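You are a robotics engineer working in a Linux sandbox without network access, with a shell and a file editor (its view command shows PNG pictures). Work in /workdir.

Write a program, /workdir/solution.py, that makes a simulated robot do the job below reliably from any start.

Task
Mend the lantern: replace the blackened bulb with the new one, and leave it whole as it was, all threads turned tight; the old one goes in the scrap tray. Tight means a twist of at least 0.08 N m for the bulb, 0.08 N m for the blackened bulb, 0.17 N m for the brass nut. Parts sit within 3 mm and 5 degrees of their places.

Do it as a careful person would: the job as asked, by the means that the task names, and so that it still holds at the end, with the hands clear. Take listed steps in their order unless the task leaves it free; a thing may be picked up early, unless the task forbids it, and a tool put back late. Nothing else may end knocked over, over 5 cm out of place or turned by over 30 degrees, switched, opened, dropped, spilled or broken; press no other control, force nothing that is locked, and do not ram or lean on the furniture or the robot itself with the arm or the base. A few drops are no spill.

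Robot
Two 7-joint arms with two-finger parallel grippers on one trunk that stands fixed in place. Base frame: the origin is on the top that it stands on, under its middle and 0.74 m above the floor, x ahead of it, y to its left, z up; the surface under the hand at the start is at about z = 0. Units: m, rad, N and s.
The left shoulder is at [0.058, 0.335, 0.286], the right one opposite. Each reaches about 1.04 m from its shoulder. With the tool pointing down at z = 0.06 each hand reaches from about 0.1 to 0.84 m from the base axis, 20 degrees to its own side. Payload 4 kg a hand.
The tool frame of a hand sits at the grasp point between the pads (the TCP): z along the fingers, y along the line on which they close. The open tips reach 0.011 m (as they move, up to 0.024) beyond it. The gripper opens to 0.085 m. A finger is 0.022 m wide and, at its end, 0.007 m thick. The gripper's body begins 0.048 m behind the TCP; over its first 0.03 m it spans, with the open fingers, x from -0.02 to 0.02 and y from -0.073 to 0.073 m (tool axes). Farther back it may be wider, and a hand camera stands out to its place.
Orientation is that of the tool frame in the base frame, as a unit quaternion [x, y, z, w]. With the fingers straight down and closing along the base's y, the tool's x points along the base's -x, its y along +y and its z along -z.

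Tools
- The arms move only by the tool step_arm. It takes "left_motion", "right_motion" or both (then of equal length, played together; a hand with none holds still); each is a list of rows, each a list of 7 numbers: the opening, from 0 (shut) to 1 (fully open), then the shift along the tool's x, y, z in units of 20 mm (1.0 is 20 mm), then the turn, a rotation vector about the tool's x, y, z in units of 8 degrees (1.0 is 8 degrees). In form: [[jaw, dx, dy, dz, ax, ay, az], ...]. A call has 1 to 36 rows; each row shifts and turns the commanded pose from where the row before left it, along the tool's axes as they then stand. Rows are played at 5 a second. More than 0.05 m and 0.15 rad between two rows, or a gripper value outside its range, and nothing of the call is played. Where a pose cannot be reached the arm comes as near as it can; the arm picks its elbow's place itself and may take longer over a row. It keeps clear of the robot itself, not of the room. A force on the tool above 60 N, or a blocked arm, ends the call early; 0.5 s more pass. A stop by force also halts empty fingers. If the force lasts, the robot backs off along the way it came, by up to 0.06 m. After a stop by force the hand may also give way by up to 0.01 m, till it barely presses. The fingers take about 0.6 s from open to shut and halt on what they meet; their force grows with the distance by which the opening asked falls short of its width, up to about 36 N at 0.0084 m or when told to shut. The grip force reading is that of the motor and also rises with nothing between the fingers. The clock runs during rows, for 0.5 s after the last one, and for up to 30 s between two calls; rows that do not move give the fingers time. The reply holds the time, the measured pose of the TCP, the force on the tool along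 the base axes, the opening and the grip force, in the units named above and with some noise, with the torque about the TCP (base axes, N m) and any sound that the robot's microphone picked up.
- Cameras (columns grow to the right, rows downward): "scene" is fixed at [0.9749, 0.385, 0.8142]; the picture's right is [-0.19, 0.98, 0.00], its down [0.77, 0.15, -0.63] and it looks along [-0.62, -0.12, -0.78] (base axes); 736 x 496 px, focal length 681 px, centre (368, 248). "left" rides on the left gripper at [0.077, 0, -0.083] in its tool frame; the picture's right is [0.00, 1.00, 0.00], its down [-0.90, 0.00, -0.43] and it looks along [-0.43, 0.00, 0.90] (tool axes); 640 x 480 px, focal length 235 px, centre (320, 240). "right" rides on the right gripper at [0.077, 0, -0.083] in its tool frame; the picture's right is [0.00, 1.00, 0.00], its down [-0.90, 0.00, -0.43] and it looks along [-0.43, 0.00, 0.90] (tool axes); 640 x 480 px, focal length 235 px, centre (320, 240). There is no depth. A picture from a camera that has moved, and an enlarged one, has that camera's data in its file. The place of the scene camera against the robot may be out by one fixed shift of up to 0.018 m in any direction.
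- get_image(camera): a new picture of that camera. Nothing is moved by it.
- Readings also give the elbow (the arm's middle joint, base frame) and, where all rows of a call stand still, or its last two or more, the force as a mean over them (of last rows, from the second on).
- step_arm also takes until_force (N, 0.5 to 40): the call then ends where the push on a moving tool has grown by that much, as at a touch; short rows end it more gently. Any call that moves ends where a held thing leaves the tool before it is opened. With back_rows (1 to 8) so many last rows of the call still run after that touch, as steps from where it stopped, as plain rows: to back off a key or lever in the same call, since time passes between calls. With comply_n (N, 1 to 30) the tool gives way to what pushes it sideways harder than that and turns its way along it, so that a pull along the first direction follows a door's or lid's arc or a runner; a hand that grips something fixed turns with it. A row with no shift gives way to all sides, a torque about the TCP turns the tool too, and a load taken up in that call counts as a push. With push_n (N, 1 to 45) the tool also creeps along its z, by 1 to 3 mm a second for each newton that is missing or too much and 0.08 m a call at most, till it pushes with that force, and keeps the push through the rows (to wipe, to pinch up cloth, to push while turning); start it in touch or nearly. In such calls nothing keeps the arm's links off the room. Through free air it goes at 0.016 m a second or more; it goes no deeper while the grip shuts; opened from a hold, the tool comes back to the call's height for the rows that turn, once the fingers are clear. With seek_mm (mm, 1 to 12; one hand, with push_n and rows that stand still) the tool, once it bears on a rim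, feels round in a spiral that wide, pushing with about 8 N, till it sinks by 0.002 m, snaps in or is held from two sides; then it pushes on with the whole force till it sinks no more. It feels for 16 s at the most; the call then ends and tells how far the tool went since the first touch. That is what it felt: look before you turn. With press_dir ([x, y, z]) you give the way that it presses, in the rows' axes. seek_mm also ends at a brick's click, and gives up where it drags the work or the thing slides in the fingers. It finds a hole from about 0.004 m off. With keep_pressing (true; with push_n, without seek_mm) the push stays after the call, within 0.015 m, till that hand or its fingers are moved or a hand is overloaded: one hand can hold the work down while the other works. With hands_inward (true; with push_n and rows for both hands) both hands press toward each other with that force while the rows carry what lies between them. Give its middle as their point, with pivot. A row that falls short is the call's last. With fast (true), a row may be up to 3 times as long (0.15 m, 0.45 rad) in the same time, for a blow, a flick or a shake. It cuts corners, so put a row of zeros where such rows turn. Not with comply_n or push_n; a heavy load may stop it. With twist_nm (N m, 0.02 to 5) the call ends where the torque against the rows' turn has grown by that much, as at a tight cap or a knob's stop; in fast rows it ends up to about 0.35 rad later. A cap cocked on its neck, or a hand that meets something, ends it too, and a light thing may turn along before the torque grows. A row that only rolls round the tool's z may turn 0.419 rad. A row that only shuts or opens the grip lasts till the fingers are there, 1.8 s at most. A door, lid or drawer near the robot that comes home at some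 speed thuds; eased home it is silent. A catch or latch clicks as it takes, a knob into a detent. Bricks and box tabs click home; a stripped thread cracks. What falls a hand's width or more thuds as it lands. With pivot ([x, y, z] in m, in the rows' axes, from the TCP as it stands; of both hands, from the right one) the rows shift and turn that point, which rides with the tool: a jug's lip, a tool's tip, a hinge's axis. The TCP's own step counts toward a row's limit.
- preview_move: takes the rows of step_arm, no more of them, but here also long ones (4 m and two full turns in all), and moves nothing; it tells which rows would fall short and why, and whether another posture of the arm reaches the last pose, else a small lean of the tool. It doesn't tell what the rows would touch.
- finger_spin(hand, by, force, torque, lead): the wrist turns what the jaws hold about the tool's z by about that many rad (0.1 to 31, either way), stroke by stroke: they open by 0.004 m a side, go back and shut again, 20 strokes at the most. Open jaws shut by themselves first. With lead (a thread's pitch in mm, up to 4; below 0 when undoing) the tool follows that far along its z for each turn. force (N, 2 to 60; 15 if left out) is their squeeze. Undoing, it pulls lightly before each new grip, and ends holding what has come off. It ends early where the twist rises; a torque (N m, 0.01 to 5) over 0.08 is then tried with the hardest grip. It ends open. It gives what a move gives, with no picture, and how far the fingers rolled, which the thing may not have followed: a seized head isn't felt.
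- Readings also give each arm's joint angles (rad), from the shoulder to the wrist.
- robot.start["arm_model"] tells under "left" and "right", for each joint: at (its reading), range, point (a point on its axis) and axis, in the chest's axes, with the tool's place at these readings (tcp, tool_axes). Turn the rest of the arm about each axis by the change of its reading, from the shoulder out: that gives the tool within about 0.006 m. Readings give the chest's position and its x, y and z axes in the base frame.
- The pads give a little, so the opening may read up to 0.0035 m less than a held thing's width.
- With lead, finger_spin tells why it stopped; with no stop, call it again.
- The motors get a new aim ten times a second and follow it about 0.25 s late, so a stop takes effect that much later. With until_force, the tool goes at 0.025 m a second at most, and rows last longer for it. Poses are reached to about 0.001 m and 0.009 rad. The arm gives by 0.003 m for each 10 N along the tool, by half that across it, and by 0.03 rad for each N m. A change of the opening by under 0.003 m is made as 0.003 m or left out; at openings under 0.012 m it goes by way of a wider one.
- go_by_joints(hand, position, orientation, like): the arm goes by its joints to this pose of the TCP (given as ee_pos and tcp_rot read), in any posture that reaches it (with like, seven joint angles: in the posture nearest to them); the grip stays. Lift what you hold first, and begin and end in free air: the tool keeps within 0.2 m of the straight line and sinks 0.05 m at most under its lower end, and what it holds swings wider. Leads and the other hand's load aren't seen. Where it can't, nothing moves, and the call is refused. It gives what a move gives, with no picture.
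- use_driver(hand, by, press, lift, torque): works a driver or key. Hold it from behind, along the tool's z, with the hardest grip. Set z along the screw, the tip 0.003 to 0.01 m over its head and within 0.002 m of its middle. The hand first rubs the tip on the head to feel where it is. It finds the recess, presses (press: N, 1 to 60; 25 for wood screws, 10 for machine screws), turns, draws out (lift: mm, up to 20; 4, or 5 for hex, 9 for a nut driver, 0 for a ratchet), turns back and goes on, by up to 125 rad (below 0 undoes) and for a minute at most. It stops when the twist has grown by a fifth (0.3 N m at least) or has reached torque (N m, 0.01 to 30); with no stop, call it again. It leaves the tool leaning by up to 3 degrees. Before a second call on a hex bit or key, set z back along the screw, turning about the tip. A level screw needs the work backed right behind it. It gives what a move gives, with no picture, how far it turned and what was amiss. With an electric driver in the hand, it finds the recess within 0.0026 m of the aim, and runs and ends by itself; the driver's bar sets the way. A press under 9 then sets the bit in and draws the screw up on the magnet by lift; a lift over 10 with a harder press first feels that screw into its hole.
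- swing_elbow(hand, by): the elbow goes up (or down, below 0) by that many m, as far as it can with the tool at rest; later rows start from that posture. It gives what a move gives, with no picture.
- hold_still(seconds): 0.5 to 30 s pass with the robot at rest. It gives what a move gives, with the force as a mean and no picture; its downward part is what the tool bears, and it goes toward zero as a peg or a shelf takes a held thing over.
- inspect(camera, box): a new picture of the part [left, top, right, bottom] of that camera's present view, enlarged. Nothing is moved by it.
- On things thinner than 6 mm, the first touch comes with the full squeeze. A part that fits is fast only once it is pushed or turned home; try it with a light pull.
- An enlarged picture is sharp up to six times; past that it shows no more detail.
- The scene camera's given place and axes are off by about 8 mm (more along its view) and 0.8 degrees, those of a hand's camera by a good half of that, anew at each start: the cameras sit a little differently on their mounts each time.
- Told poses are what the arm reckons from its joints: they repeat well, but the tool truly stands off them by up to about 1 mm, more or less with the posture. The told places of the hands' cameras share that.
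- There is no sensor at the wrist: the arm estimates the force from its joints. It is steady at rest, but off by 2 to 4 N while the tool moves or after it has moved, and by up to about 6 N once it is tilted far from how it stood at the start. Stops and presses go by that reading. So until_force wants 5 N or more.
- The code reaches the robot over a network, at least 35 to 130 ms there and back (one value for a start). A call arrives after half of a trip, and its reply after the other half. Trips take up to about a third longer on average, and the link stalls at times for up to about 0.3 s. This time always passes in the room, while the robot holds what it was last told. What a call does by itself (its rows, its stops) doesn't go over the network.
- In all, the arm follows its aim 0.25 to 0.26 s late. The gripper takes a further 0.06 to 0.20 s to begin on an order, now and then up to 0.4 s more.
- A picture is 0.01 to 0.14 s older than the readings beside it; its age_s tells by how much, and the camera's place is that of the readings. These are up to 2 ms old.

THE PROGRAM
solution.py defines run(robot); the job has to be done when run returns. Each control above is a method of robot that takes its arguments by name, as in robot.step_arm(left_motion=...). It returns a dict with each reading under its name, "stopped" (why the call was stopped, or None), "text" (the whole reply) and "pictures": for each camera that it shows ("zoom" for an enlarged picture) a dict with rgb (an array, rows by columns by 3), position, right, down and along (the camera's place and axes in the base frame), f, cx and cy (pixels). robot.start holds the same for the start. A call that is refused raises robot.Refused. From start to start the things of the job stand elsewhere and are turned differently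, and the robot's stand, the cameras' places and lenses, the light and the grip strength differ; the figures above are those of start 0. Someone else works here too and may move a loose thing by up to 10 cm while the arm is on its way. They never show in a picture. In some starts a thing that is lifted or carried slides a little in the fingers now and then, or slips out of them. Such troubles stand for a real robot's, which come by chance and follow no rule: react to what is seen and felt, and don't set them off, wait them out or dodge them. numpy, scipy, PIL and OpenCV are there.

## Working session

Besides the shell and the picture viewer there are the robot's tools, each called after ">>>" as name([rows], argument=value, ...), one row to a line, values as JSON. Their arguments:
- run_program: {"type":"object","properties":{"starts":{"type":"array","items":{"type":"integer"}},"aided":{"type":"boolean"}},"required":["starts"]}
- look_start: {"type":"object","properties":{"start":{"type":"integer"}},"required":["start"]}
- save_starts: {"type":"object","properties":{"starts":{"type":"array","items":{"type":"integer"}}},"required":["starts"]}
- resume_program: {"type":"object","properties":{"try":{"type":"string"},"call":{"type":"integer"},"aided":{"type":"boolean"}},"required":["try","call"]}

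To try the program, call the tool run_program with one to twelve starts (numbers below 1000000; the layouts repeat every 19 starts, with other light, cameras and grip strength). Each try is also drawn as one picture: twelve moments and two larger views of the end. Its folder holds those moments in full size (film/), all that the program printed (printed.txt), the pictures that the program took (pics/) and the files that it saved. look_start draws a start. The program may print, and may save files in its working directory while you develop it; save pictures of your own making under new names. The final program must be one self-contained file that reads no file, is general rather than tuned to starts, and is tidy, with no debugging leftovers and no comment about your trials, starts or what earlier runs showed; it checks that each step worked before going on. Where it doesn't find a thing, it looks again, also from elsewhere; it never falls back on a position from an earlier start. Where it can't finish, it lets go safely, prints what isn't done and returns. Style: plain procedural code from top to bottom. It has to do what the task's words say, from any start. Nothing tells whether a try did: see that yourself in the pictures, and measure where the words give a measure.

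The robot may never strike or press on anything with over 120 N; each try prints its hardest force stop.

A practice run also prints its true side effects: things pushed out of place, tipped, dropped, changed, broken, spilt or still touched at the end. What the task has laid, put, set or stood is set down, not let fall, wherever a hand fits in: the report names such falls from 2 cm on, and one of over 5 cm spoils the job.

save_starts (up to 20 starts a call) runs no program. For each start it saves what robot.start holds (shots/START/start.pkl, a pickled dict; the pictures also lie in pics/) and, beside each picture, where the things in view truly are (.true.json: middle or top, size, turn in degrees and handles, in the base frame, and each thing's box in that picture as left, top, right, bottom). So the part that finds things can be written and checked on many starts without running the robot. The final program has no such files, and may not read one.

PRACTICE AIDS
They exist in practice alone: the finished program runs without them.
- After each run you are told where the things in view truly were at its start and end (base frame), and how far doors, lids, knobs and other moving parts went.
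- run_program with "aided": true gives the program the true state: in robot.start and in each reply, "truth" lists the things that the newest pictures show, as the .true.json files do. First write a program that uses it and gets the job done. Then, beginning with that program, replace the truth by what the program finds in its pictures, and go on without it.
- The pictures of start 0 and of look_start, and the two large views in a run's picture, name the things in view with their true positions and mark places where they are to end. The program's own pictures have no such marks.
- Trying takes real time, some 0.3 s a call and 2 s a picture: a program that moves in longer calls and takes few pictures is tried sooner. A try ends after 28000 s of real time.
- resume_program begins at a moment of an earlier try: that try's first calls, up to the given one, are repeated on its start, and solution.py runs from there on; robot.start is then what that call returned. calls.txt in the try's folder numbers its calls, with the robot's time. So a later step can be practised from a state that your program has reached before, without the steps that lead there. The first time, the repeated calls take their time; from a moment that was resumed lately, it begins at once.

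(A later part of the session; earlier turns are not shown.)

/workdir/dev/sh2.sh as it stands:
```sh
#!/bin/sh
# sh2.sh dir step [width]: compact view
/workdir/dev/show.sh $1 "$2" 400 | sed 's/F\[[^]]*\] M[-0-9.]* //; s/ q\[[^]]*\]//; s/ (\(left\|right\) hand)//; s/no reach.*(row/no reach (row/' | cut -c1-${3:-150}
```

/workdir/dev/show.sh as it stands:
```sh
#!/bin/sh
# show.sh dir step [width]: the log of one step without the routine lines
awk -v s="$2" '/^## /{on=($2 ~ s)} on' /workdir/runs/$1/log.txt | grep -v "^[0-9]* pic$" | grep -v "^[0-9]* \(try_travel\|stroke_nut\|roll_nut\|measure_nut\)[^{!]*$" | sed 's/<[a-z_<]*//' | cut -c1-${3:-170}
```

```bash
cd /workdir && for r in 034_start121 034_start122 032_start98; do echo == $r; dev/sh2.sh $r "put_back_cage" 175 | grep -v -E " land | set_opening" | awk '/feel_down/{c++; if(c>3) next} /^##/{c=0} {print}' | head -32; done
```

```text
== 034_start121
## put_back_cage at call 449 t989
  = sight_cage [ 0.4881 -0.7758  0.0015]
  = find [ 0.4881 -0.7758  0.0015]
463 close_in r t1005 488.1 -775.0 167.2 y-136 l0 w49.9/0 e-11
464 close_in r t1006 488.0 -775.9 136.3 y-137 l0 w49.9/0 e-11
466 put_back_cage r t1009 488.0 -776.2 157.0 y-137 l0 w22.1/34 e-11 {cage [ 488 -776   84] y-46 t0 hand[ 0.1 -0.  73. ]}
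467 pic {cage [ 488 -775   84] y-46 t0 hand[ 0.8 -0.7 73. ]}
  = cage_in_hand ([ 0.0001 -0.      0.1355], 0.00412)
469 try_travel r t1011 487.9 -775.9 170.9 y-136 l0 w22.1/33 e-11 {cage [ 488 -775   98] y-46 t0 hand[ 0.6 -0.3 72.9]}
470 try_travel r t1015 248.6 -388.2 322.2 y-136 l0 w21.6/33 e9 {cage [ 248 -388  250] y-41 t0 hand[-0.4 -0.3 72.2]}
471 try_travel r t1016 247.7 -389.7 318.5 y-136 l0 w21.6/32 e9 {cage [ 248 -390  247] y-41 t0 hand[-0.1 -0.1 71.5]}
472 lower_into r t1020 247.8 -388.7 216.0 y-136 l0 w21.6/32 e4 {cage [ 247 -389  144] y-41 t0 hand[-0.4 -0.5 72. ]}
474 move_exactly r t1022 248.7 -388.6 216.5 y-136 l0 w21.6/32 e4 {cage [ 248 -388  145] y-41 t0 hand[-0.1 -0.6 71.5]}
475 move_exactly r t1023 247.5 -389.7 215.3 y-136 l0 w21.6/33 e4 {cage [ 248 -389  144] y-41 t0 hand[ 0.4 -0.2 71.3]}
476 move_exactly r t1024 247.2 -388.4 215.7 y-136 l0 w21.6/32 e4 {cage [ 247 -388  144] y-41 t0 hand[ 0.1 -0.4 71.7]}
477 feel_down r t1026 247.6 -388.6 202.8 y-136 l0 w21.6/33 e3 !row 10: force {cage [ 247 -389  131] y-41 t0 hand[-0.7 -0.3 71.8]}
479 move_exactly r t1028 249.6 -388.2 217.3 y-136 l0 w21.6/32 e4 {cage [ 249 -388  146] y-40 t0 hand[-0.2 -0.7 71.3]}
480 move_exactly r t1029 248.8 -387.7 218.7 y-136 l0 w21.6/32 e4 {cage [ 248 -388  147] y-40 t0 hand[-0.7 -0.5 71.7]}
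481 move_exactly r t1030 248.9 -387.9 217.2 y-136 l0 w21.6/33 e4 {cage [ 248 -387  145] y-40 t0 hand[-0.4 -0.8 72.2]}
482 feel_down r t1033 248.2 -388.1 202.6 y-136 l0 w21.6/33 e3 !row 9: force {cage [ 248 -388  131] y-40 t0 hand[-0.4  0.1 71.6]}
484 move_exactly r t1035 247.6 -389.9 218.0 y-136 l0 w21.6/32 e4 {cage [ 247 -390  146] y-40 t1 hand[-0.4 -0.5 72. ]}
485 move_exactly r t1036 246.5 -390.1 217.6 y-136 l0 w21.6/32 e4 {cage [ 246 -390  146] y-40 t1 hand[-0.2 -0.6 71.6]}
486 move_exactly r t1037 246.5 -390.1 217.3 y-136 l0 w21.6/33 e4
487 feel_down r t1039 246.9 -390.3 202.8 y-136 l0 w21.6/33 e3 !row 10: force {cage [ 246 -390  131] y-40 t0 hand[-0.4 -0.8 71.8]}
489 move_exactly r t1041 246.7 -387.8 217.7 y-136 l0 w21.6/33 e4 {cage [ 246 -387  146] y-40 t0 hand[-0.3 -0.6 71.7]}
490 move_exactly r t1042 248.1 -387.4 217.7 y-136 l0 w21.6/33 e4 {cage [ 248 -387  146] y-41 t0 hand[ 0.3 -0.5 71.7]}
491 move_exactly r t1043 247.2 -387.5 217.3 y-136 l0 w21.6/33 e4 {cage [ 247 -388  146] y-40 t0 hand[-0.4  0.1 71.3]}
494 move_exactly r t1048 249.8 -389.8 217.4 y-136 l0 w21.6/33 e3 {cage [ 249 -390  146] y-40 t0 hand[-0.7 -0.4 71.4]}
495 move_exactly r t1049 249.8 -389.8 217.1 y-136 l0 w21.6/33 e4
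496 move_exactly r t1050 248.3 -389.0 217.8 y-136 l0 w21.6/32 e4 {cage [ 248 -389  146] y-40 t0 hand[-0.2 -0.3 71.8]}
499 move_exactly r t1054 247.3 -389.0 217.3 y-136 l0 w21.6/33 e3 {cage [ 247 -388  146] y-41 t0 hand[ 0.1 -0.5 71.3]}
500 move_exactly r t1055 246.0 -389.1 218.0 y-136 l0 w21.6/33 e4 {cage [ 245 -389  147] y-40 t0 hand[-0.6 -0.9 71. ]}
== 034_start122
## put_back_cage at call 450 t965
  = sight_cage [ 0.5292 -0.6956  0.0015]
  = find [ 0.5292 -0.6956  0.0015]
464 close_in r t980 529.6 -694.9 167.6 y142 l0 w50.0/0 e24
465 close_in r t982 529.1 -696.4 136.7 y142 l0 w50.0/0 e23
467 put_back_cage r t985 529.6 -696.9 157.3 y142 l0 w22.0/36 e23 {cage [ 529 -697   85] y-129 t0 hand[-0.8  0.6 72.3]}
468 pic {cage [ 528 -697   84] y-129 t0 hand[-1.6  1.2 73.3]}
  = cage_in_hand ([-0.0007 -0.0002  0.1351], -0.00087)
470 try_travel r t986 529.0 -697.1 171.9 y142 l0 w22.0/37 e23 {cage [ 528 -697   99] y-129 t0 hand[-1.3  0.5 72.9]}
471 try_travel r t990 249.7 -387.0 321.9 y-135 l1 w21.2/34 e-10 {cage [ 249 -387  242] y-50 t0 hand[-1.3 -0.3 79.9]}
472 try_travel r t990 248.2 -388.6 317.3 y-135 l0 w21.2/34 e-10 {cage [ 248 -390  237] y-50 t0 hand[-1.4  0.6 80.3]}
473 lower_into r t995 248.7 -388.2 216.3 y-135 l0 w21.2/34 e-6 {cage [ 248 -388  136] y-50 t0 hand[-0.7 -0.3 80.3]}
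475 move_exactly r t997 248.5 -387.9 215.3 y-135 l0 w21.2/34 e-6 {cage [ 248 -388  135] y-50 t0 hand[-0.9  0.  80.3]}
476 move_exactly r t998 248.9 -388.8 214.7 y-135 l0 w21.2/34 e-6 {cage [ 248 -390  135] y-50 t0 hand[-1.6 -0.  79.7]}
477 move_exactly r t998 247.3 -388.3 216.5 y-135 l1 w21.2/34 e-6 {cage [ 247 -388  136] y-50 t0 hand[-1.1 -0.4 80.5]}
478 feel_down r t1000 247.4 -388.1 211.4 y-135 l1 w21.2/34 e-6 !row 5: force {cage [ 247 -389  131] y-50 t0 hand[-1.9  0.3 80.4]}
480 move_exactly r t1002 250.0 -386.7 226.7 y-135 l0 w21.2/34 e-6 {cage [ 249 -388  146] y-50 t1 hand[-1.7 -0.  80.7]}
481 move_exactly r t1003 249.3 -388.2 226.1 y-135 l0 w21.2/34 e-6 {cage [ 249 -389  146] y-50 t1 hand[-0.9  0.1 80.1]}
482 move_exactly r t1004 248.9 -386.8 226.9 y-135 l1 w21.2/34 e-7 {cage [ 249 -387  147] y-50 t0 hand[-1.3  0.2 79.9]}
483 feel_down r t1007 249.3 -387.1 211.3 y-135 l1 w21.2/34 e-6 !row 10: force {cage [ 249 -387  131] y-50 t0 hand[-1.2 -0.2 80.3]}
485 move_exactly r t1009 247.5 -388.9 225.8 y-135 l0 w21.2/34 e-6 {cage [ 246 -390  146] y-50 t1 hand[-2.   0.1 79.8]}
486 move_exactly r t1010 247.4 -390.0 226.5 y-135 l0 w21.2/34 e-7 {cage [ 247 -391  146] y-50 t1 hand[-1.4  0.1 80.5]}
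487 move_exactly r t1010 247.4 -389.0 226.1 y-135 l1 w21.2/34 e-7 {cage [ 247 -389  146] y-50 t0 hand[-1.1 -0.1 80.1]}
488 feel_down r t1013 246.7 -389.2 211.3 y-135 l1 w21.2/34 e-6 !row 10: force {cage [ 246 -390  131] y-50 t0 hand[-1.8  0.3 80.3]}
490 move_exactly r t1015 248.8 -386.5 226.8 y-135 l0 w21.2/35 e-6 {cage [ 248 -388  147] y-50 t1 hand[-1.4  0.4 79.8]}
491 move_exactly r t1016 247.4 -386.9 226.5 y-135 l1 w21.2/34 e-7 {cage [ 247 -387  146] y-50 t0 hand[-1.1 -0.  80.5]}
492 move_exactly r t1017 247.8 -387.8 226.2 y-135 l0 w21.2/34 e-6 {cage [ 247 -388  146] y-50 t0 hand[-1.3 -0.2 80.2]}
495 move_exactly r t1021 249.8 -388.8 226.6 y-135 l0 w21.2/34 e-6 {cage [ 249 -390  146] y-50 t1 hand[-1.8 -0.1 80.6]}
498 move_exactly r t1026 247.1 -387.9 226.5 y-135 l0 w21.2/34 e-6 {cage [ 246 -389  146] y-50 t0 hand[-2.  -0.2 80.5]}
501 move_exactly r t1031 248.6 -389.3 226.5 y-135 l0 w21.2/34 e-6 {cage [ 248 -391  146] y-50 t0 hand[-2.1  0.7 80.5]}
502 move_exactly r t1032 248.4 -389.2 226.1 y-135 l0 w21.2/34 e-6 {cage [ 248 -390  146] y-50 t0 hand[-1.4  0.2 80.1]}
503 move_exactly r t1032 248.9 -390.5 225.6 y-135 l0 w21.2/34 e-6 {cage [ 248 -391  145] y-50 t0 hand[-1.3 -0.3 80.6]}
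== 032_start98
## put_back_cage at call 324 t822
  = sight_cage [ 0.5029 -0.7706  0.0015]
  = find [ 0.5029 -0.7706  0.0015]
337 try_travel r t835 503.0 -770.7 166.1 y135 l0 w50.4/0 e7 {cage [ 505 -760   64] y-135 t0}
338 close_in r t835 502.9 -770.6 166.6 y135 l0 w50.4/0 e7 {cage [ 515 -712   64] y-135 t0}
339 close_in r t837 502.6 -771.0 137.2 y135 l0 w50.4/0 e7
  RAISE put_back_cage Slipped('the right hand missed its grip') ['wrapped', 'put_back_cage', 'grip_cover', 'grip']
341 _run_code r t840 502.5 -770.7 137.6 y135 l0 w12.4/0 e7
## put_back_cage at call 341 t840
  RAISE sight_cage Slipped('the cage is not where it should be')
  = sight_cage [ 0.5142 -0.7115  0.0015]
  = find [ 0.5142 -0.7115  0.0015]
363 close_in r t861 514.6 -711.3 167.1 y134 l0 w50.4/0 e7
364 close_in r t863 514.3 -711.1 136.1 y135 l0 w50.4/0 e7
366 put_back_cage r t866 514.4 -711.7 157.0 y135 l0 w22.0/35 e7 {cage [ 515 -712   84] y-135 t0 hand[ 0.8 -0.3 73. ]}
  = cage_in_hand ([ 0.0008 -0.0002  0.1356], -0.00643)
369 try_travel r t867 514.3 -711.8 201.9 y135 l0 w22.0/36 e7 {cage [ 515 -712  129] y-135 t0 hand[ 0.6 -0.4 72.9]}
370 try_travel r t871 246.2 -388.6 320.9 y-134 l0 w21.2/43 e1 {cage [ 246 -388  242] y-47 t0 hand[ 0.8 -0.9 78.9]}
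371 try_travel r t872 246.7 -390.1 318.2 y-135 l0 w21.2/42 e1 {cage [ 247 -389  239] y-47 t0 hand[ 0.9 -0.3 79.2]}
372 lower_into r t876 247.3 -390.3 215.4 y-135 l0 w21.2/42 e-0 {cage [ 247 -390  137] y-47 t0 hand[ 0.1 -0.4 78.4]}
375 feel_down r t880 246.7 -389.9 209.7 y-135 l0 w21.2/42 e-0 !row 6: force {cage [ 247 -390  131] y-47 t0 hand[ 0.2  0.1 78.7]}
379 feel_down r t885 248.1 -388.6 209.6 y-135 l0 w21.2/43 e-0 !row 10: force {cage [ 248 -388  131] y-47 t1 hand[ 0.5 -0.8 78.6]}
384 feel_down r t891 246.4 -390.9 210.7 y-134 l0 w21.2/43 e-0 !row 9: force {cage [ 246 -390  132] y-46 t1 hand[ 1.  -1.2 78.7]}
425 set_aside r t945 246.1 -392.7 230.9 y-135 l0 w20.8/42 e-1 {cage [ 246 -392  149] y-50 t0 hand[-0.1 -0.2 81.9]}
426 set_aside r t947 246.6 -392.0 307.8 y-135 l0 w20.8/42 e-1 {cage [ 247 -391  226] y-50 t0 hand[ 0.5 -0.1 81.8]}
428 try_travel r t948 246.9 -392.1 322.4 y-135 l0 w20.8/42 e-1 {cage [ 247 -391  240] y-50 t0 hand[ 0.4 -0.4 82.4]}
429 try_travel r t952 503.0 -769.4 172.5 y135 l1 w20.8/42 e12 {cage [ 504 -770   91] y-140 t0 hand[ 0.5 -0.9 81.5]}
432 leave r t958 502.5 -769.4 195.4 y136 l1 w50.0/0 e12
  RAISE put_back_cage Misfit('a part does not go into its seat') ['wrapped', 'put_back_cage', 'lower_into']
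433 _run_code r t959 502.7 -769.4 195.3 y136 l1 w50.0/0 e12
## put_back_cage at call 433 t959
  = sight_cage [ 0.502  -0.7702  0.0015]
```

```bash
cd /workdir && ls && wc -l src/*.py && cat dev/build.sh && ls runs | tail -20
```

```text
dev
log.txt
old
pics
runs
shots
solution.py
src
start0
   63 src/00_sizes.py
  297 src/10_motion.py
  127 src/20_pictures.py
  181 src/30_finders.py
  278 src/50_common.py
  280 src/60_nuts.py
  361 src/70_parts.py
   38 src/90_run.py
 1625 total
#!/bin/sh
cd /workdir; cat src/*.py > solution.py; [ "$1" = final ] || cat dev/devlog.py >> solution.py; python3 -m pyflakes solution.py 2>/dev/null; python3 -c "import solution"; wc -l solution.py
032_start90
032_start91
032_start92
032_start93
032_start94
032_start96
032_start97
032_start98
032_start99
033_start114
033_start6
033_start89
033_start99
034_start121
034_start122
034_start133
034_start83
034_start94
034_start99
035_start94
```

```bash
cd /workdir && cat src/00_sizes.py src/10_motion.py src/20_pictures.py
```

```text
"""Mend the lantern: nuts, cage and globe off, bulb exchanged, everything back and tight."""
import cv2
import numpy as np
from scipy import ndimage
from scipy.optimize import least_squares
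from scipy.spatial.transform import Rotation

UP = np.array([0.0, 0.0, 1.0])
FULL_OPENING = 0.085
ROW_SHIFT, ROW_TURN = 0.02, np.radians(8)
UPPER_ARM, FOREARM, WRIST_TO_TOOL = 0.421, 0.314, 0.31
MAP_CELL, MAP_REACH, CLEARANCE = 0.004, 1.4, 0.035

# Sizes of the parts, and their heights over the table in the whole lantern.
DISH_RADIUS, DISH_TOP, DISH_FLOOR = 0.121, 0.068, 0.056
STUD_RADIUS, STUD_TOP = 0.066, 0.0665
NUT_RADIUS, NUT_TOP, NUT_THREAD, NUT_PITCH = 0.01237, 0.075, 0.0062, 0.001
TAB_THICKNESS, TAB_HOLE = 0.003, 0.0035
GLOBE_RADIUS, GLOBE_SHOULDER = 0.029, 0.076
BULB_RADIUS, BULB_LENGTH, BULB_GLASS, BULB_PITCH = 0.0165, 0.079, 0.053, 0.0036
GLASS_ALONG, GLASS_RADII = [-0.0265, -0.0183, 0.013, 0.0165, 0.0195, 0.0265], [0.0125, 0.0165, 0.0165, 0.0153, 0.013, 0.0045]
BULB_SEATED, BULB_LOOSE, SOCKET_TOP = 0.058, 0.070, 0.086
TRAY_TOP, TRAY_FLOOR, BLOCK_TOP = 0.03, 0.004, 0.026
LEAFLET_LENGTH, LEAFLET_DEPTH, LEAFLET_TOP = 0.42, 0.2, 0.27

# The middle of the lantern as (radius, top) steps, by its topmost part; and a part on the table as (radius, top).
STAGES = {"socket": [(0.021, SOCKET_TOP)], "bulb": [(0.025, BULB_LOOSE + BULB_LENGTH)], "globe": [(GLOBE_RADIUS, 0.15)],
          "cage": [(0.045, 0.15), (0.03, 0.165), (0.013, 0.184)]}
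ON_TABLE = {"bulb": (0.05, 2 * BULB_RADIUS), "globe": (0.045, 0.094), "cage": (0.08, 0.128)}

# How nuts and bulbs are held: the tool's lean, its distance from the part, and the jaws' openings.
NUT_LEAN, NUT_DEPTH, NUT_SWEEP = np.radians(15), 0.019, np.radians([10, 17, 42])
NUT_CLEAR, NUT_ROLL, NUT_GRIP, NUT_SQUEEZE = 0.032, 0.028, 0.018, 0.014
BULB_HOLD, BULB_CLEAR, BULB_GRIP, BULB_STROKE, TRAY_LEAN = 0.071, 0.046, 0.026, 2.2, np.radians(48)

# The two covers: the height and the width at which each is gripped, how far that lies beyond the tool's point,
# the openings that clear and hold it, half the size of its foot, and what it covers.
COVERS = {"cage": dict(height=0.1195, width=0.0215, depth=0.0175, clear=0.05, shut=0.012, foot=(0.045, 0.078), under="globe"),
          "globe": dict(height=0.064, width=0.058, depth=0.008, clear=0.08, shut=0.052, foot=(0.027, 0.027), under="bulb")}

# The leans that take the hand nearer to its shoulder or farther from it than it gets upright.
LEANS = np.radians([0, 18, -18])
HAND_CAMERA = np.array([0.077, 0.0, -0.083])

state = {}


class Trouble(Exception):
    """A step did not work."""


class NoWay(Trouble):
    """The hand gets to none of the poses that would do."""


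class Slipped(Trouble):
    """The fingers do not hold what they should."""


class Misfit(Slipped):
    """What the fingers hold does not go into its place."""


# ---------------------------------------------------------------- geometry

def unit(angle):
    return np.array([np.cos(angle), np.sin(angle), 0.0])


def heading_of(vector):
    return np.arctan2(vector[1], vector[0])


def wrap(angle):
    return (angle + np.pi) % (2 * np.pi) - np.pi


def at_height(point, z):
    return np.array([point[0], point[1], z])


def gap(a, b):
    return np.hypot(a[..., 0] - b[..., 0], a[..., 1] - b[..., 1])


def turned(vector):
    return Rotation.from_rotvec(vector).as_matrix()


def turn_of(matrix):
    return Rotation.from_matrix(matrix).as_rotvec()


def attitude(heading, lean=0.0):
    """Fingers down, the camera away from heading, the wrist leaning toward it."""
    return turned(heading * UP) @ np.diag([-1.0, 1.0, -1.0]) @ turned([0.0, lean, 0.0])


def heading_and_swing(axes):
    pivot = np.cross(-UP, axes[:, 2])
    sine = np.linalg.norm(pivot)
    swing = pivot / max(sine, 1e-9) * np.arctan2(sine, -axes[2, 2])
    return heading_of((turned(-swing) @ axes)[:, 1]) - np.pi / 2, swing


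def circle(middle, radius, count=24):
    return np.array([middle + radius * unit(2 * np.pi * i / count) for i in range(count)])


def lattice(low, high):
    sides = [np.linspace(a, b, 2 + int((b - a) / 0.012)) for a, b in zip(low, high)]
    return np.stack(np.meshgrid(*sides), -1).reshape(-1, 3)


def disc(radius, cell, size=None):
    steps = np.arange(-round((size or radius) / cell), round((size or radius) / cell) + 1) * cell
    return (np.hypot(*np.meshgrid(steps, steps)) <= radius).astype(np.float32)


# ---------------------------------------------------------------- moving

def command(control, **arguments):
    reply = getattr(state["robot"], control)(**arguments)
    state["now"].update(reply)
    return reply


def reading(hand, name):
    return np.array(state["now"][f"{hand}_{name}"])


def pose(hand):
    return reading(hand, "ee_pos"), Rotation.from_quat(reading(hand, "tcp_rot")).as_matrix()


def lean_of(hand):
    return np.arcsin(pose(hand)[1][2, 0])


def shoulder(hand):
    points = state["robot"].start["arm_model"][hand]["point"]
    return at_height(points[0], points[1][2]) + state["now"]["chest position"]


def rows_along(start, path, longest, widest=0.147):
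    """Rows through (place, axes, opening) points, in whole steps of 0.1 mm and 1 mrad."""
    place, axes = start
    rows = []
    for goal, goal_axes, opening in path:
        count = max(np.linalg.norm(goal - place) / longest, np.linalg.norm(turn_of(axes.T @ goal_axes)) / widest)
        for left in range(max(1, int(np.ceil(count))), 0, -1):
            shift = np.round(axes.T @ (goal - place) / left, 4)
            turn = np.round(turn_of(axes.T @ goal_axes) / left, 3)
            place, axes = place + axes @ shift, axes @ turned(turn)
            rows.append([float(x) for x in (opening / FULL_OPENING, *shift / ROW_SHIFT, *turn / ROW_TURN)])
    return rows


def follow(hand, path, start=None, longest=0.04, **options):
    """Play a path; true if it ended at the touch or twist that was asked for."""
    rows = rows_along(start or pose(hand), path, longest)
    state["opening"][hand] = path[-1][2]
    for first in range(0, len(rows), 36):
        reply = command("step_arm", **{f"{hand}_motion": rows[first:first + 36]}, **options)
        why = reply["stopped"] or ""
        if "left the tool" in why:
            raise Slipped(f"the {hand} hand lost what it held")
        if "out of reach" in reply["text"]:
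            raise Trouble(f"the {hand} hand fell short of its path")
        if "asked" in why:
            return True
        if why:
            raise Trouble(why)
    return False


def move(hand, place, axes=None, opening=None, **options):
    axes = pose(hand)[1] if axes is None else axes
    return follow(hand, [(place, axes, state["opening"][hand] if opening is None else opening)], **options)


def rise(hand, by, **options):
    return move(hand, pose(hand)[0] + by * UP, **options)


def set_opening(hand, opening):
    move(hand, *pose(hand), opening)
    return float(reading(hand, "gripper_width"))


def in_reach(hand, poses):
    rows = rows_along(pose(hand), [(*each, state["opening"][hand]) for each in poses], longest=9, widest=9)
    return "every row is in reach" in state["robot"].preview_move(**{f"{hand}_motion": rows})["text"]


def elbow_and_wrist(hand, place, axes):
    """Where these joints lie for a pose of the tool, with the elbow up."""
    wrist = place - WRIST_TO_TOOL * axes[:, 2]
    span = np.linalg.norm(wrist - shoulder(hand))
    out = (wrist - shoulder(hand)) / span
    up = (UP - out[2] * out) / np.sqrt(1 - out[2] ** 2)
    cosine = min(1.0, (UPPER_ARM ** 2 + span ** 2 - FOREARM ** 2) / (2 * UPPER_ARM * span))
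    return shoulder(hand) + UPPER_ARM * (cosine * out + np.sqrt(1 - cosine ** 2) * up), wrist


def arm_spans(hand, place, axes):
    """Whether the wrist of this pose lies at a workable distance from the shoulder."""
    return 0.238 < np.linalg.norm(elbow_and_wrist(hand, place, axes)[1] - shoulder(hand)) < 0.728


def strain(hand, place, axes):
    """Over 1 where this pose needs the arm folded or stretched far, or the wrist nearly straight, bent or twisted far."""
    elbow, wrist = elbow_and_wrist(hand, place, axes)
    span, aside = np.linalg.norm(wrist - shoulder(hand)), unit(heading_of(wrist - shoulder(hand)) + np.pi / 2)
    forearm = (wrist - elbow) / np.linalg.norm(wrist - elbow)
    hinge = np.cross(forearm, axes[:, 2]) / np.linalg.norm(np.cross(forearm, axes[:, 2]))
    bend, roll, twist = np.arccos(np.clip([forearm @ axes[:, 2], hinge @ aside, -hinge @ axes[:, 1]], -1, 1))
    return max(span / 0.69, 0.26 / span, abs(bend - 1.1) / 0.85, roll / 1.8, twist / 1.8)


def easy_headings(hand, place, count):
    """Headings all round, those that twist the wrist least at this place first."""
    turns = sorted((wrap(2 * np.pi * i / count) for i in range(count)), key=abs)
    return [heading_of(shoulder(hand) - place) + turn for turn in turns]


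def upright_poses(hand, place):
    return [(place, attitude(heading)) for heading in easy_headings(hand, place, 4)]


def within_reach(hand, place):
    """The nearest place at the same height that the hand reaches with its fingers down."""
    away, up = at_height(place - shoulder(hand), 0.0), place[2] + WRIST_TO_TOOL - shoulder(hand)[2]
    distance = np.linalg.norm(away)
    return place + away * (np.clip(distance, 0.19, np.sqrt(0.71 ** 2 - up ** 2)) / distance - 1)


def straighten(hand):
    """Bring the arm back into its plain posture, high over the table."""
    place, axes = pose(hand)
    way_up = [(place + 0.06 * UP, axes), (within_reach(hand, at_height(place, 0.36)), axes)]
    if place[2] < 0.3:
        if not in_reach(hand, way_up):
            return
        follow(hand, [(*each, state["opening"][hand]) for each in way_up])
    bearing, sense = heading_of(state.get("lantern", place) - shoulder(hand)), 1 if hand == "right" else -1
    for distance in (0.42, 0.55, 0.3):
        for turn in (0.0, 1.5, -1.5):
            try:
                command("go_by_joints", hand=hand, like=[sense * bearing, 0.3, 0.0, 1.6, 0.0, 1.2, sense * turn],
                        position=list(at_height(shoulder(hand) + distance * unit(bearing), 0.36)),
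                        orientation=list(Rotation.from_matrix(attitude(bearing + np.pi + turn)).as_quat()))
                return
            except state["robot"].Refused:
                continue


def keep_elbow_up(hand):
    if reading(hand, "elbow")[2] < elbow_and_wrist(hand, *pose(hand))[0][2] - 0.03:
        command("swing_elbow", hand=hand, by=0.3)


def mind_posture(hand):
    """Keep the elbow up, and the shoulder and the wrist from staying turned over."""
    keep_elbow_up(hand)
    joints = reading(hand, "joint angles")
    if abs(joints[2]) > 1.5 or abs(joints[4]) > 2.2 or joints[5] < 0:
        straighten(hand)


# ---------------------------------------------------------------- keeping clear

def tip_reach(opening):
    return np.sqrt(0.0572 ** 2 - (opening / 2 - 0.0057) ** 2) - 0.0335


def hand_points(opening):
    """Points that fill the fingers, their links, the camera and the wrist, in the tool's frame."""
    tip, pad = tip_reach(opening), opening / 2
    half = np.vstack([lattice(*box) for box in (
        ((-0.011, pad, tip - 0.01), (0.011, pad + 0.008, tip)),
        ((-0.011, pad, tip - 0.044), (0.011, pad + 0.013, tip - 0.01)),
        ((-0.0135, 0, -0.04), (0.0135, pad + 0.031, tip - 0.044)),
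        ((-0.0195, 0, -0.09), (0.0195, 0.06 + 0.155 * opening, -0.04)),
        ((-0.053, 0, -0.122), (0.098, 0.015, -0.084)),
        ((-0.0375, 0, -0.14), (0.0375, 0.0375, -0.103)),
        ((-0.05, 0, -0.36), (0.075, 0.05, -0.138)))])
    return np.vstack([half, half * [1, -1, 1]])


def map_cells(points):
    return np.round((np.asarray(points)[:, :2] + MAP_REACH) / MAP_CELL).astype(np.int32)


def height_map(margin, without=()):
    """How high things stand over each cell of the table, each widened by the margin."""
    heights = np.zeros((round(2 * MAP_REACH / MAP_CELL),) * 2, np.float32)
    slabs = [slab for name, thing in state["things"].items() if name not in without for slab in thing]
    for outline, top in sorted(slabs, key=lambda slab: slab[1]):
        cv2.fillConvexPoly(heights, cv2.convexHull(map_cells(outline)), float(top))
    return cv2.dilate(heights, disc(margin, MAP_CELL).astype(np.uint8))


def headroom(heights, hand, points, place, axes):
    """How far these points of the hand stay over everything, and the forearm too, wherever the elbow swings."""
    elbow, wrist = elbow_and_wrist(hand, place, axes)
    out = (wrist - shoulder(hand)) / np.linalg.norm(wrist - shoulder(hand))
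    forearms = np.vstack([np.linspace(wrist, wrist + turned(swing * out) @ (elbow - wrist), 12) for swing in (-0.8, 0.0, 0.8)])
    spots = np.vstack([place + points @ axes.T, *(forearms[:, None] + circle(-0.055 * UP, 0.06, 6))])
    columns, rows = map_cells(spots).T
    return (spots[:, 2] - heights[rows, columns]).min()


def crossings(hand, start, goal):
    """Ways from one pose to another, in an arc about the shoulder: the wrist unwinding first, then round the other way."""
    (first, swing), (last, goal_swing) = heading_and_swing(start[1]), heading_and_swing(goal[1])
    (bearing, goal_bearing), ranges = zip(*((heading_of(p - shoulder(hand)), gap(p, shoulder(hand))) for p, _ in (start, goal)))
    sweep = wrap(goal_bearing - bearing)
    roll = reading(hand, "joint angles")[6] * (1 if hand == "right" else -1)
    best = wrap(last - goal_bearing - np.pi) - roll - wrap(first - bearing - np.pi - roll) + sweep
    for spin in (best, best - np.copysign(2 * np.pi, best)):
        count = max(gap(start[0], goal[0]) / 0.035, abs(spin) / 0.28, np.linalg.norm(goal_swing - swing) / 0.14)
        yield [(at_height(shoulder(hand) + np.interp(s, (0, 1), ranges) * unit(bearing + s * sweep), np.interp(s, (0, 1), (start[0][2], goal[0][2]))),
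                turned(swing + s * (goal_swing - swing)) @ attitude(first + s * spin))
               for s in np.linspace(0, 1, 2 + min(int(count), 28))]


def try_travel(hand, place, axes, then=()):
    """Go up, over everything and down to a pose, if that and the poses after it are in reach."""
    heights = height_map(0.012)
    points = np.vstack([hand_points(state["opening"][hand]), *state["load"][hand]])
    for way in crossings(hand, pose(hand), (place, axes)):
        least = ndimage.maximum_filter1d([p[2] + CLEARANCE - headroom(heights, hand, points, p, a) for p, a in way], 3)
        least = np.minimum(np.maximum.accumulate(least), np.maximum.accumulate(least[::-1])[::-1])
        way = [(at_height(p, max(p[2], z)), a) for (p, a), z in zip(way, least)]
        if least.max() < 0.5 and in_reach(hand, [*way, (place, axes), *then]):
            if way[0][0][2] > pose(hand)[0][2] + 0.002:
                move(hand, *way[0])
            follow(hand, [(*each, state["opening"][hand]) for each in way[1:]])
            if way[-1][0][2] > place[2] + 0.002:
                move(hand, place, axes)
            return True
    return False


def travel_to_any(hand, poses, above=0.0):
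    """Travel to a height above the first of these poses that can be reached, and return that pose."""
    poses = sorted((each for each in poses if arm_spans(hand, *each)), key=lambda each: max(1.0, strain(hand, *each)))
    for ready in (mind_posture, straighten) if poses else ():
        ready(hand)
        for place, axes in poses[:40]:
            if try_travel(hand, place + above * UP, axes, [(place, axes)]):
                return place, axes
    raise NoWay(f"the {hand} hand finds no clear way")


def travel(hand, place, axes, above=0.0):
    travel_to_any(hand, [(place, axes)], above)


# ---------------------------------------------------------------- pictures

def mounted(picture, mount):
    """A picture with its camera's place and axes, corrected by a shift and a turn of the mount."""
    axes = np.column_stack([picture["right"], picture["down"], picture["along"]])
    return dict(picture, place=picture["position"] + axes @ mount[:3], axes=axes @ turned(mount[3:]))


def project(view, points):
    local = (np.asarray(points) - view["place"]) @ view["axes"]
    return view["f"] * local[..., :2] / np.maximum(local[..., 2:], 1e-4) + [view["cx"], view["cy"]]


def onto_level(view, point, z):
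    """Where the line of sight through a point meets the level z."""
    sight = point - view["place"]
    return view["place"] + sight * (z - view["place"][2]) / sight[2]


def hand_camera(hand):
    """The hand's camera as it stands now, without a new picture."""
    start = state["robot"].start
    first, (place, axes) = mounted(start["pictures"][hand], state["mount"][hand]), pose(hand)
    since = axes @ Rotation.from_quat(start[f"{hand}_tcp_rot"]).as_matrix().T
    return dict(first, place=place + since @ (first["place"] - start[f"{hand}_ee_pos"]), axes=since @ first["axes"])


def look(hand, middle=None, reach=None):
    """A new picture from the hand, enlarged to what lies within reach of middle."""
    if middle is None:
        return mounted(command("get_image", camera=hand)["pictures"][hand], state["mount"][hand])
    camera = hand_camera(hand)
    size = np.array(camera["rgb"].shape[1::-1])
    pixels = project(camera, circle(middle, reach))
    half = size * np.clip((np.ptp(pixels, axis=0) / size).max(), 1 / 6, 1) / 2
    centre = np.clip((pixels.min(0) + pixels.max(0)) / 2, half, size - half)
    box = [int(round(x)) for x in (*(centre - half), *(centre + half))]
    return mounted(command("inspect", camera=hand, box=box)["pictures"]["zoom"], state["mount"][hand])


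def colours_at(view, points, blur=0.0):
    """Colours at a two-dimensional array of points; NaN outside the picture."""
    image = view["rgb"].astype(np.float32)
    if blur:
        image = cv2.GaussianBlur(image, (0, 0), blur)
    pixels = np.clip(project(view, points) - 0.5, -9, 9999).astype(np.float32)
    return cv2.remap(image, pixels[..., 0], pixels[..., 1], cv2.INTER_LINEAR, borderValue=(np.nan,) * 3)


def level_grid(middle, reach, z, cell):
    steps = np.arange(-round(reach / cell), round(reach / cell) + 1) * cell
    x, y = np.meshgrid(middle[0] + steps, middle[1] + steps)
    return np.stack([x, y, np.full_like(x, z)], -1)


def share(values, kernel):
    """For each cell, the mean of the values under the kernel."""
    return cv2.filter2D(values.astype(np.float32), -1, kernel / kernel.sum(), borderType=cv2.BORDER_CONSTANT)


def peaks(score, grid, least, apart, most):
    score, found = np.nan_to_num(score), []
    while len(found) < most and score.max() > least:
        found.append(grid.reshape(-1, 3)[score.argmax()])
        score[gap(grid, found[-1]) < apart] = -np.inf
    return found


def patches(mask, grid, least):
    """The points of each connected patch of at least this area, the largest first."""
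    labels, count = ndimage.label(mask)
    areas = np.bincount(labels.ravel())[1:] * gap(grid[0, 0], grid[0, 1]) ** 2
    return [grid[labels == i + 1] for i in np.argsort(-areas) if areas[i] > least]


def brightness(colours):
    return colours.mean(-1)


def yellowness(colours):
    return colours[..., :2].mean(-1) - colours[..., 2]


def warmth(colours):
    return (colours[..., 0] - colours[..., 2]) / (brightness(colours) + 1e-3)


def is_brass(colours):
    red, green, blue = np.moveaxis(colours, -1, 0)
    return (blue < 0.62 * green) & (green > 0.62 * red) & (yellowness(colours) > 35)


def is_red(colours):
    return (colours[..., 0] > 1.7 * colours[..., 1]) & (colours[..., 0] > 0.25)


def against_table(view, grid, blur=0.0):
    """Colours on a grid, as multiples of the colour of the table round its middle."""
    colours = colours_at(view, grid, blur)
    near = colours[(gap(grid, grid.mean((0, 1))) < 0.35) & (np.abs(warmth(colours)) < 0.25)]
    if len(near) == 0:
        return colours * np.nan
    return colours / np.median(near[brightness(near) > 0.6 * np.percentile(brightness(near), 85)], axis=0)


def fit_circle(view, middle, radius, feature, leeway, rays=72):
    """Fit a level circle at whose edge the feature falls: its middle, its radius and the share of the edge seen."""
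    ways = circle(np.zeros(3), 1.0, rays)
    fit = np.array([middle[0], middle[1], radius])
    for span in (leeway, leeway / 2, leeway / 3):
        start = at_height(fit, middle[2])
        radii = fit[2] + np.linspace(-1.3, 1.3, 105) * span
        levels = feature(colours_at(view, start + radii[None, :, None] * ways[:, None], 1.0))
        fall = np.nan_to_num(-ndimage.gaussian_filter1d(levels, 0.00012 / (radii[1] - radii[0]), order=1))[:, 12:-12]
        sharp = fall.max(1) > max(1e-6, 0.3 * np.percentile(fall.max(1), 70))
        if sharp.sum() < rays / 4:
            return middle, radius, 0.0
        edge = (start + radii[12:-12][fall.argmax(1), None] * ways)[sharp]

        def misses(x):
            return np.append(gap(edge, x) - x[2], 0.3 * (x[2] - radius))

        for scale in (span / 3, 0.0002):
            fit = least_squares(misses, fit, loss="cauchy", f_scale=scale, x_scale=0.001).x
    return at_height(fit, middle[2]), fit[2], np.sum(np.abs(misses(fit)[:-1]) < 0.0005) / rays
```

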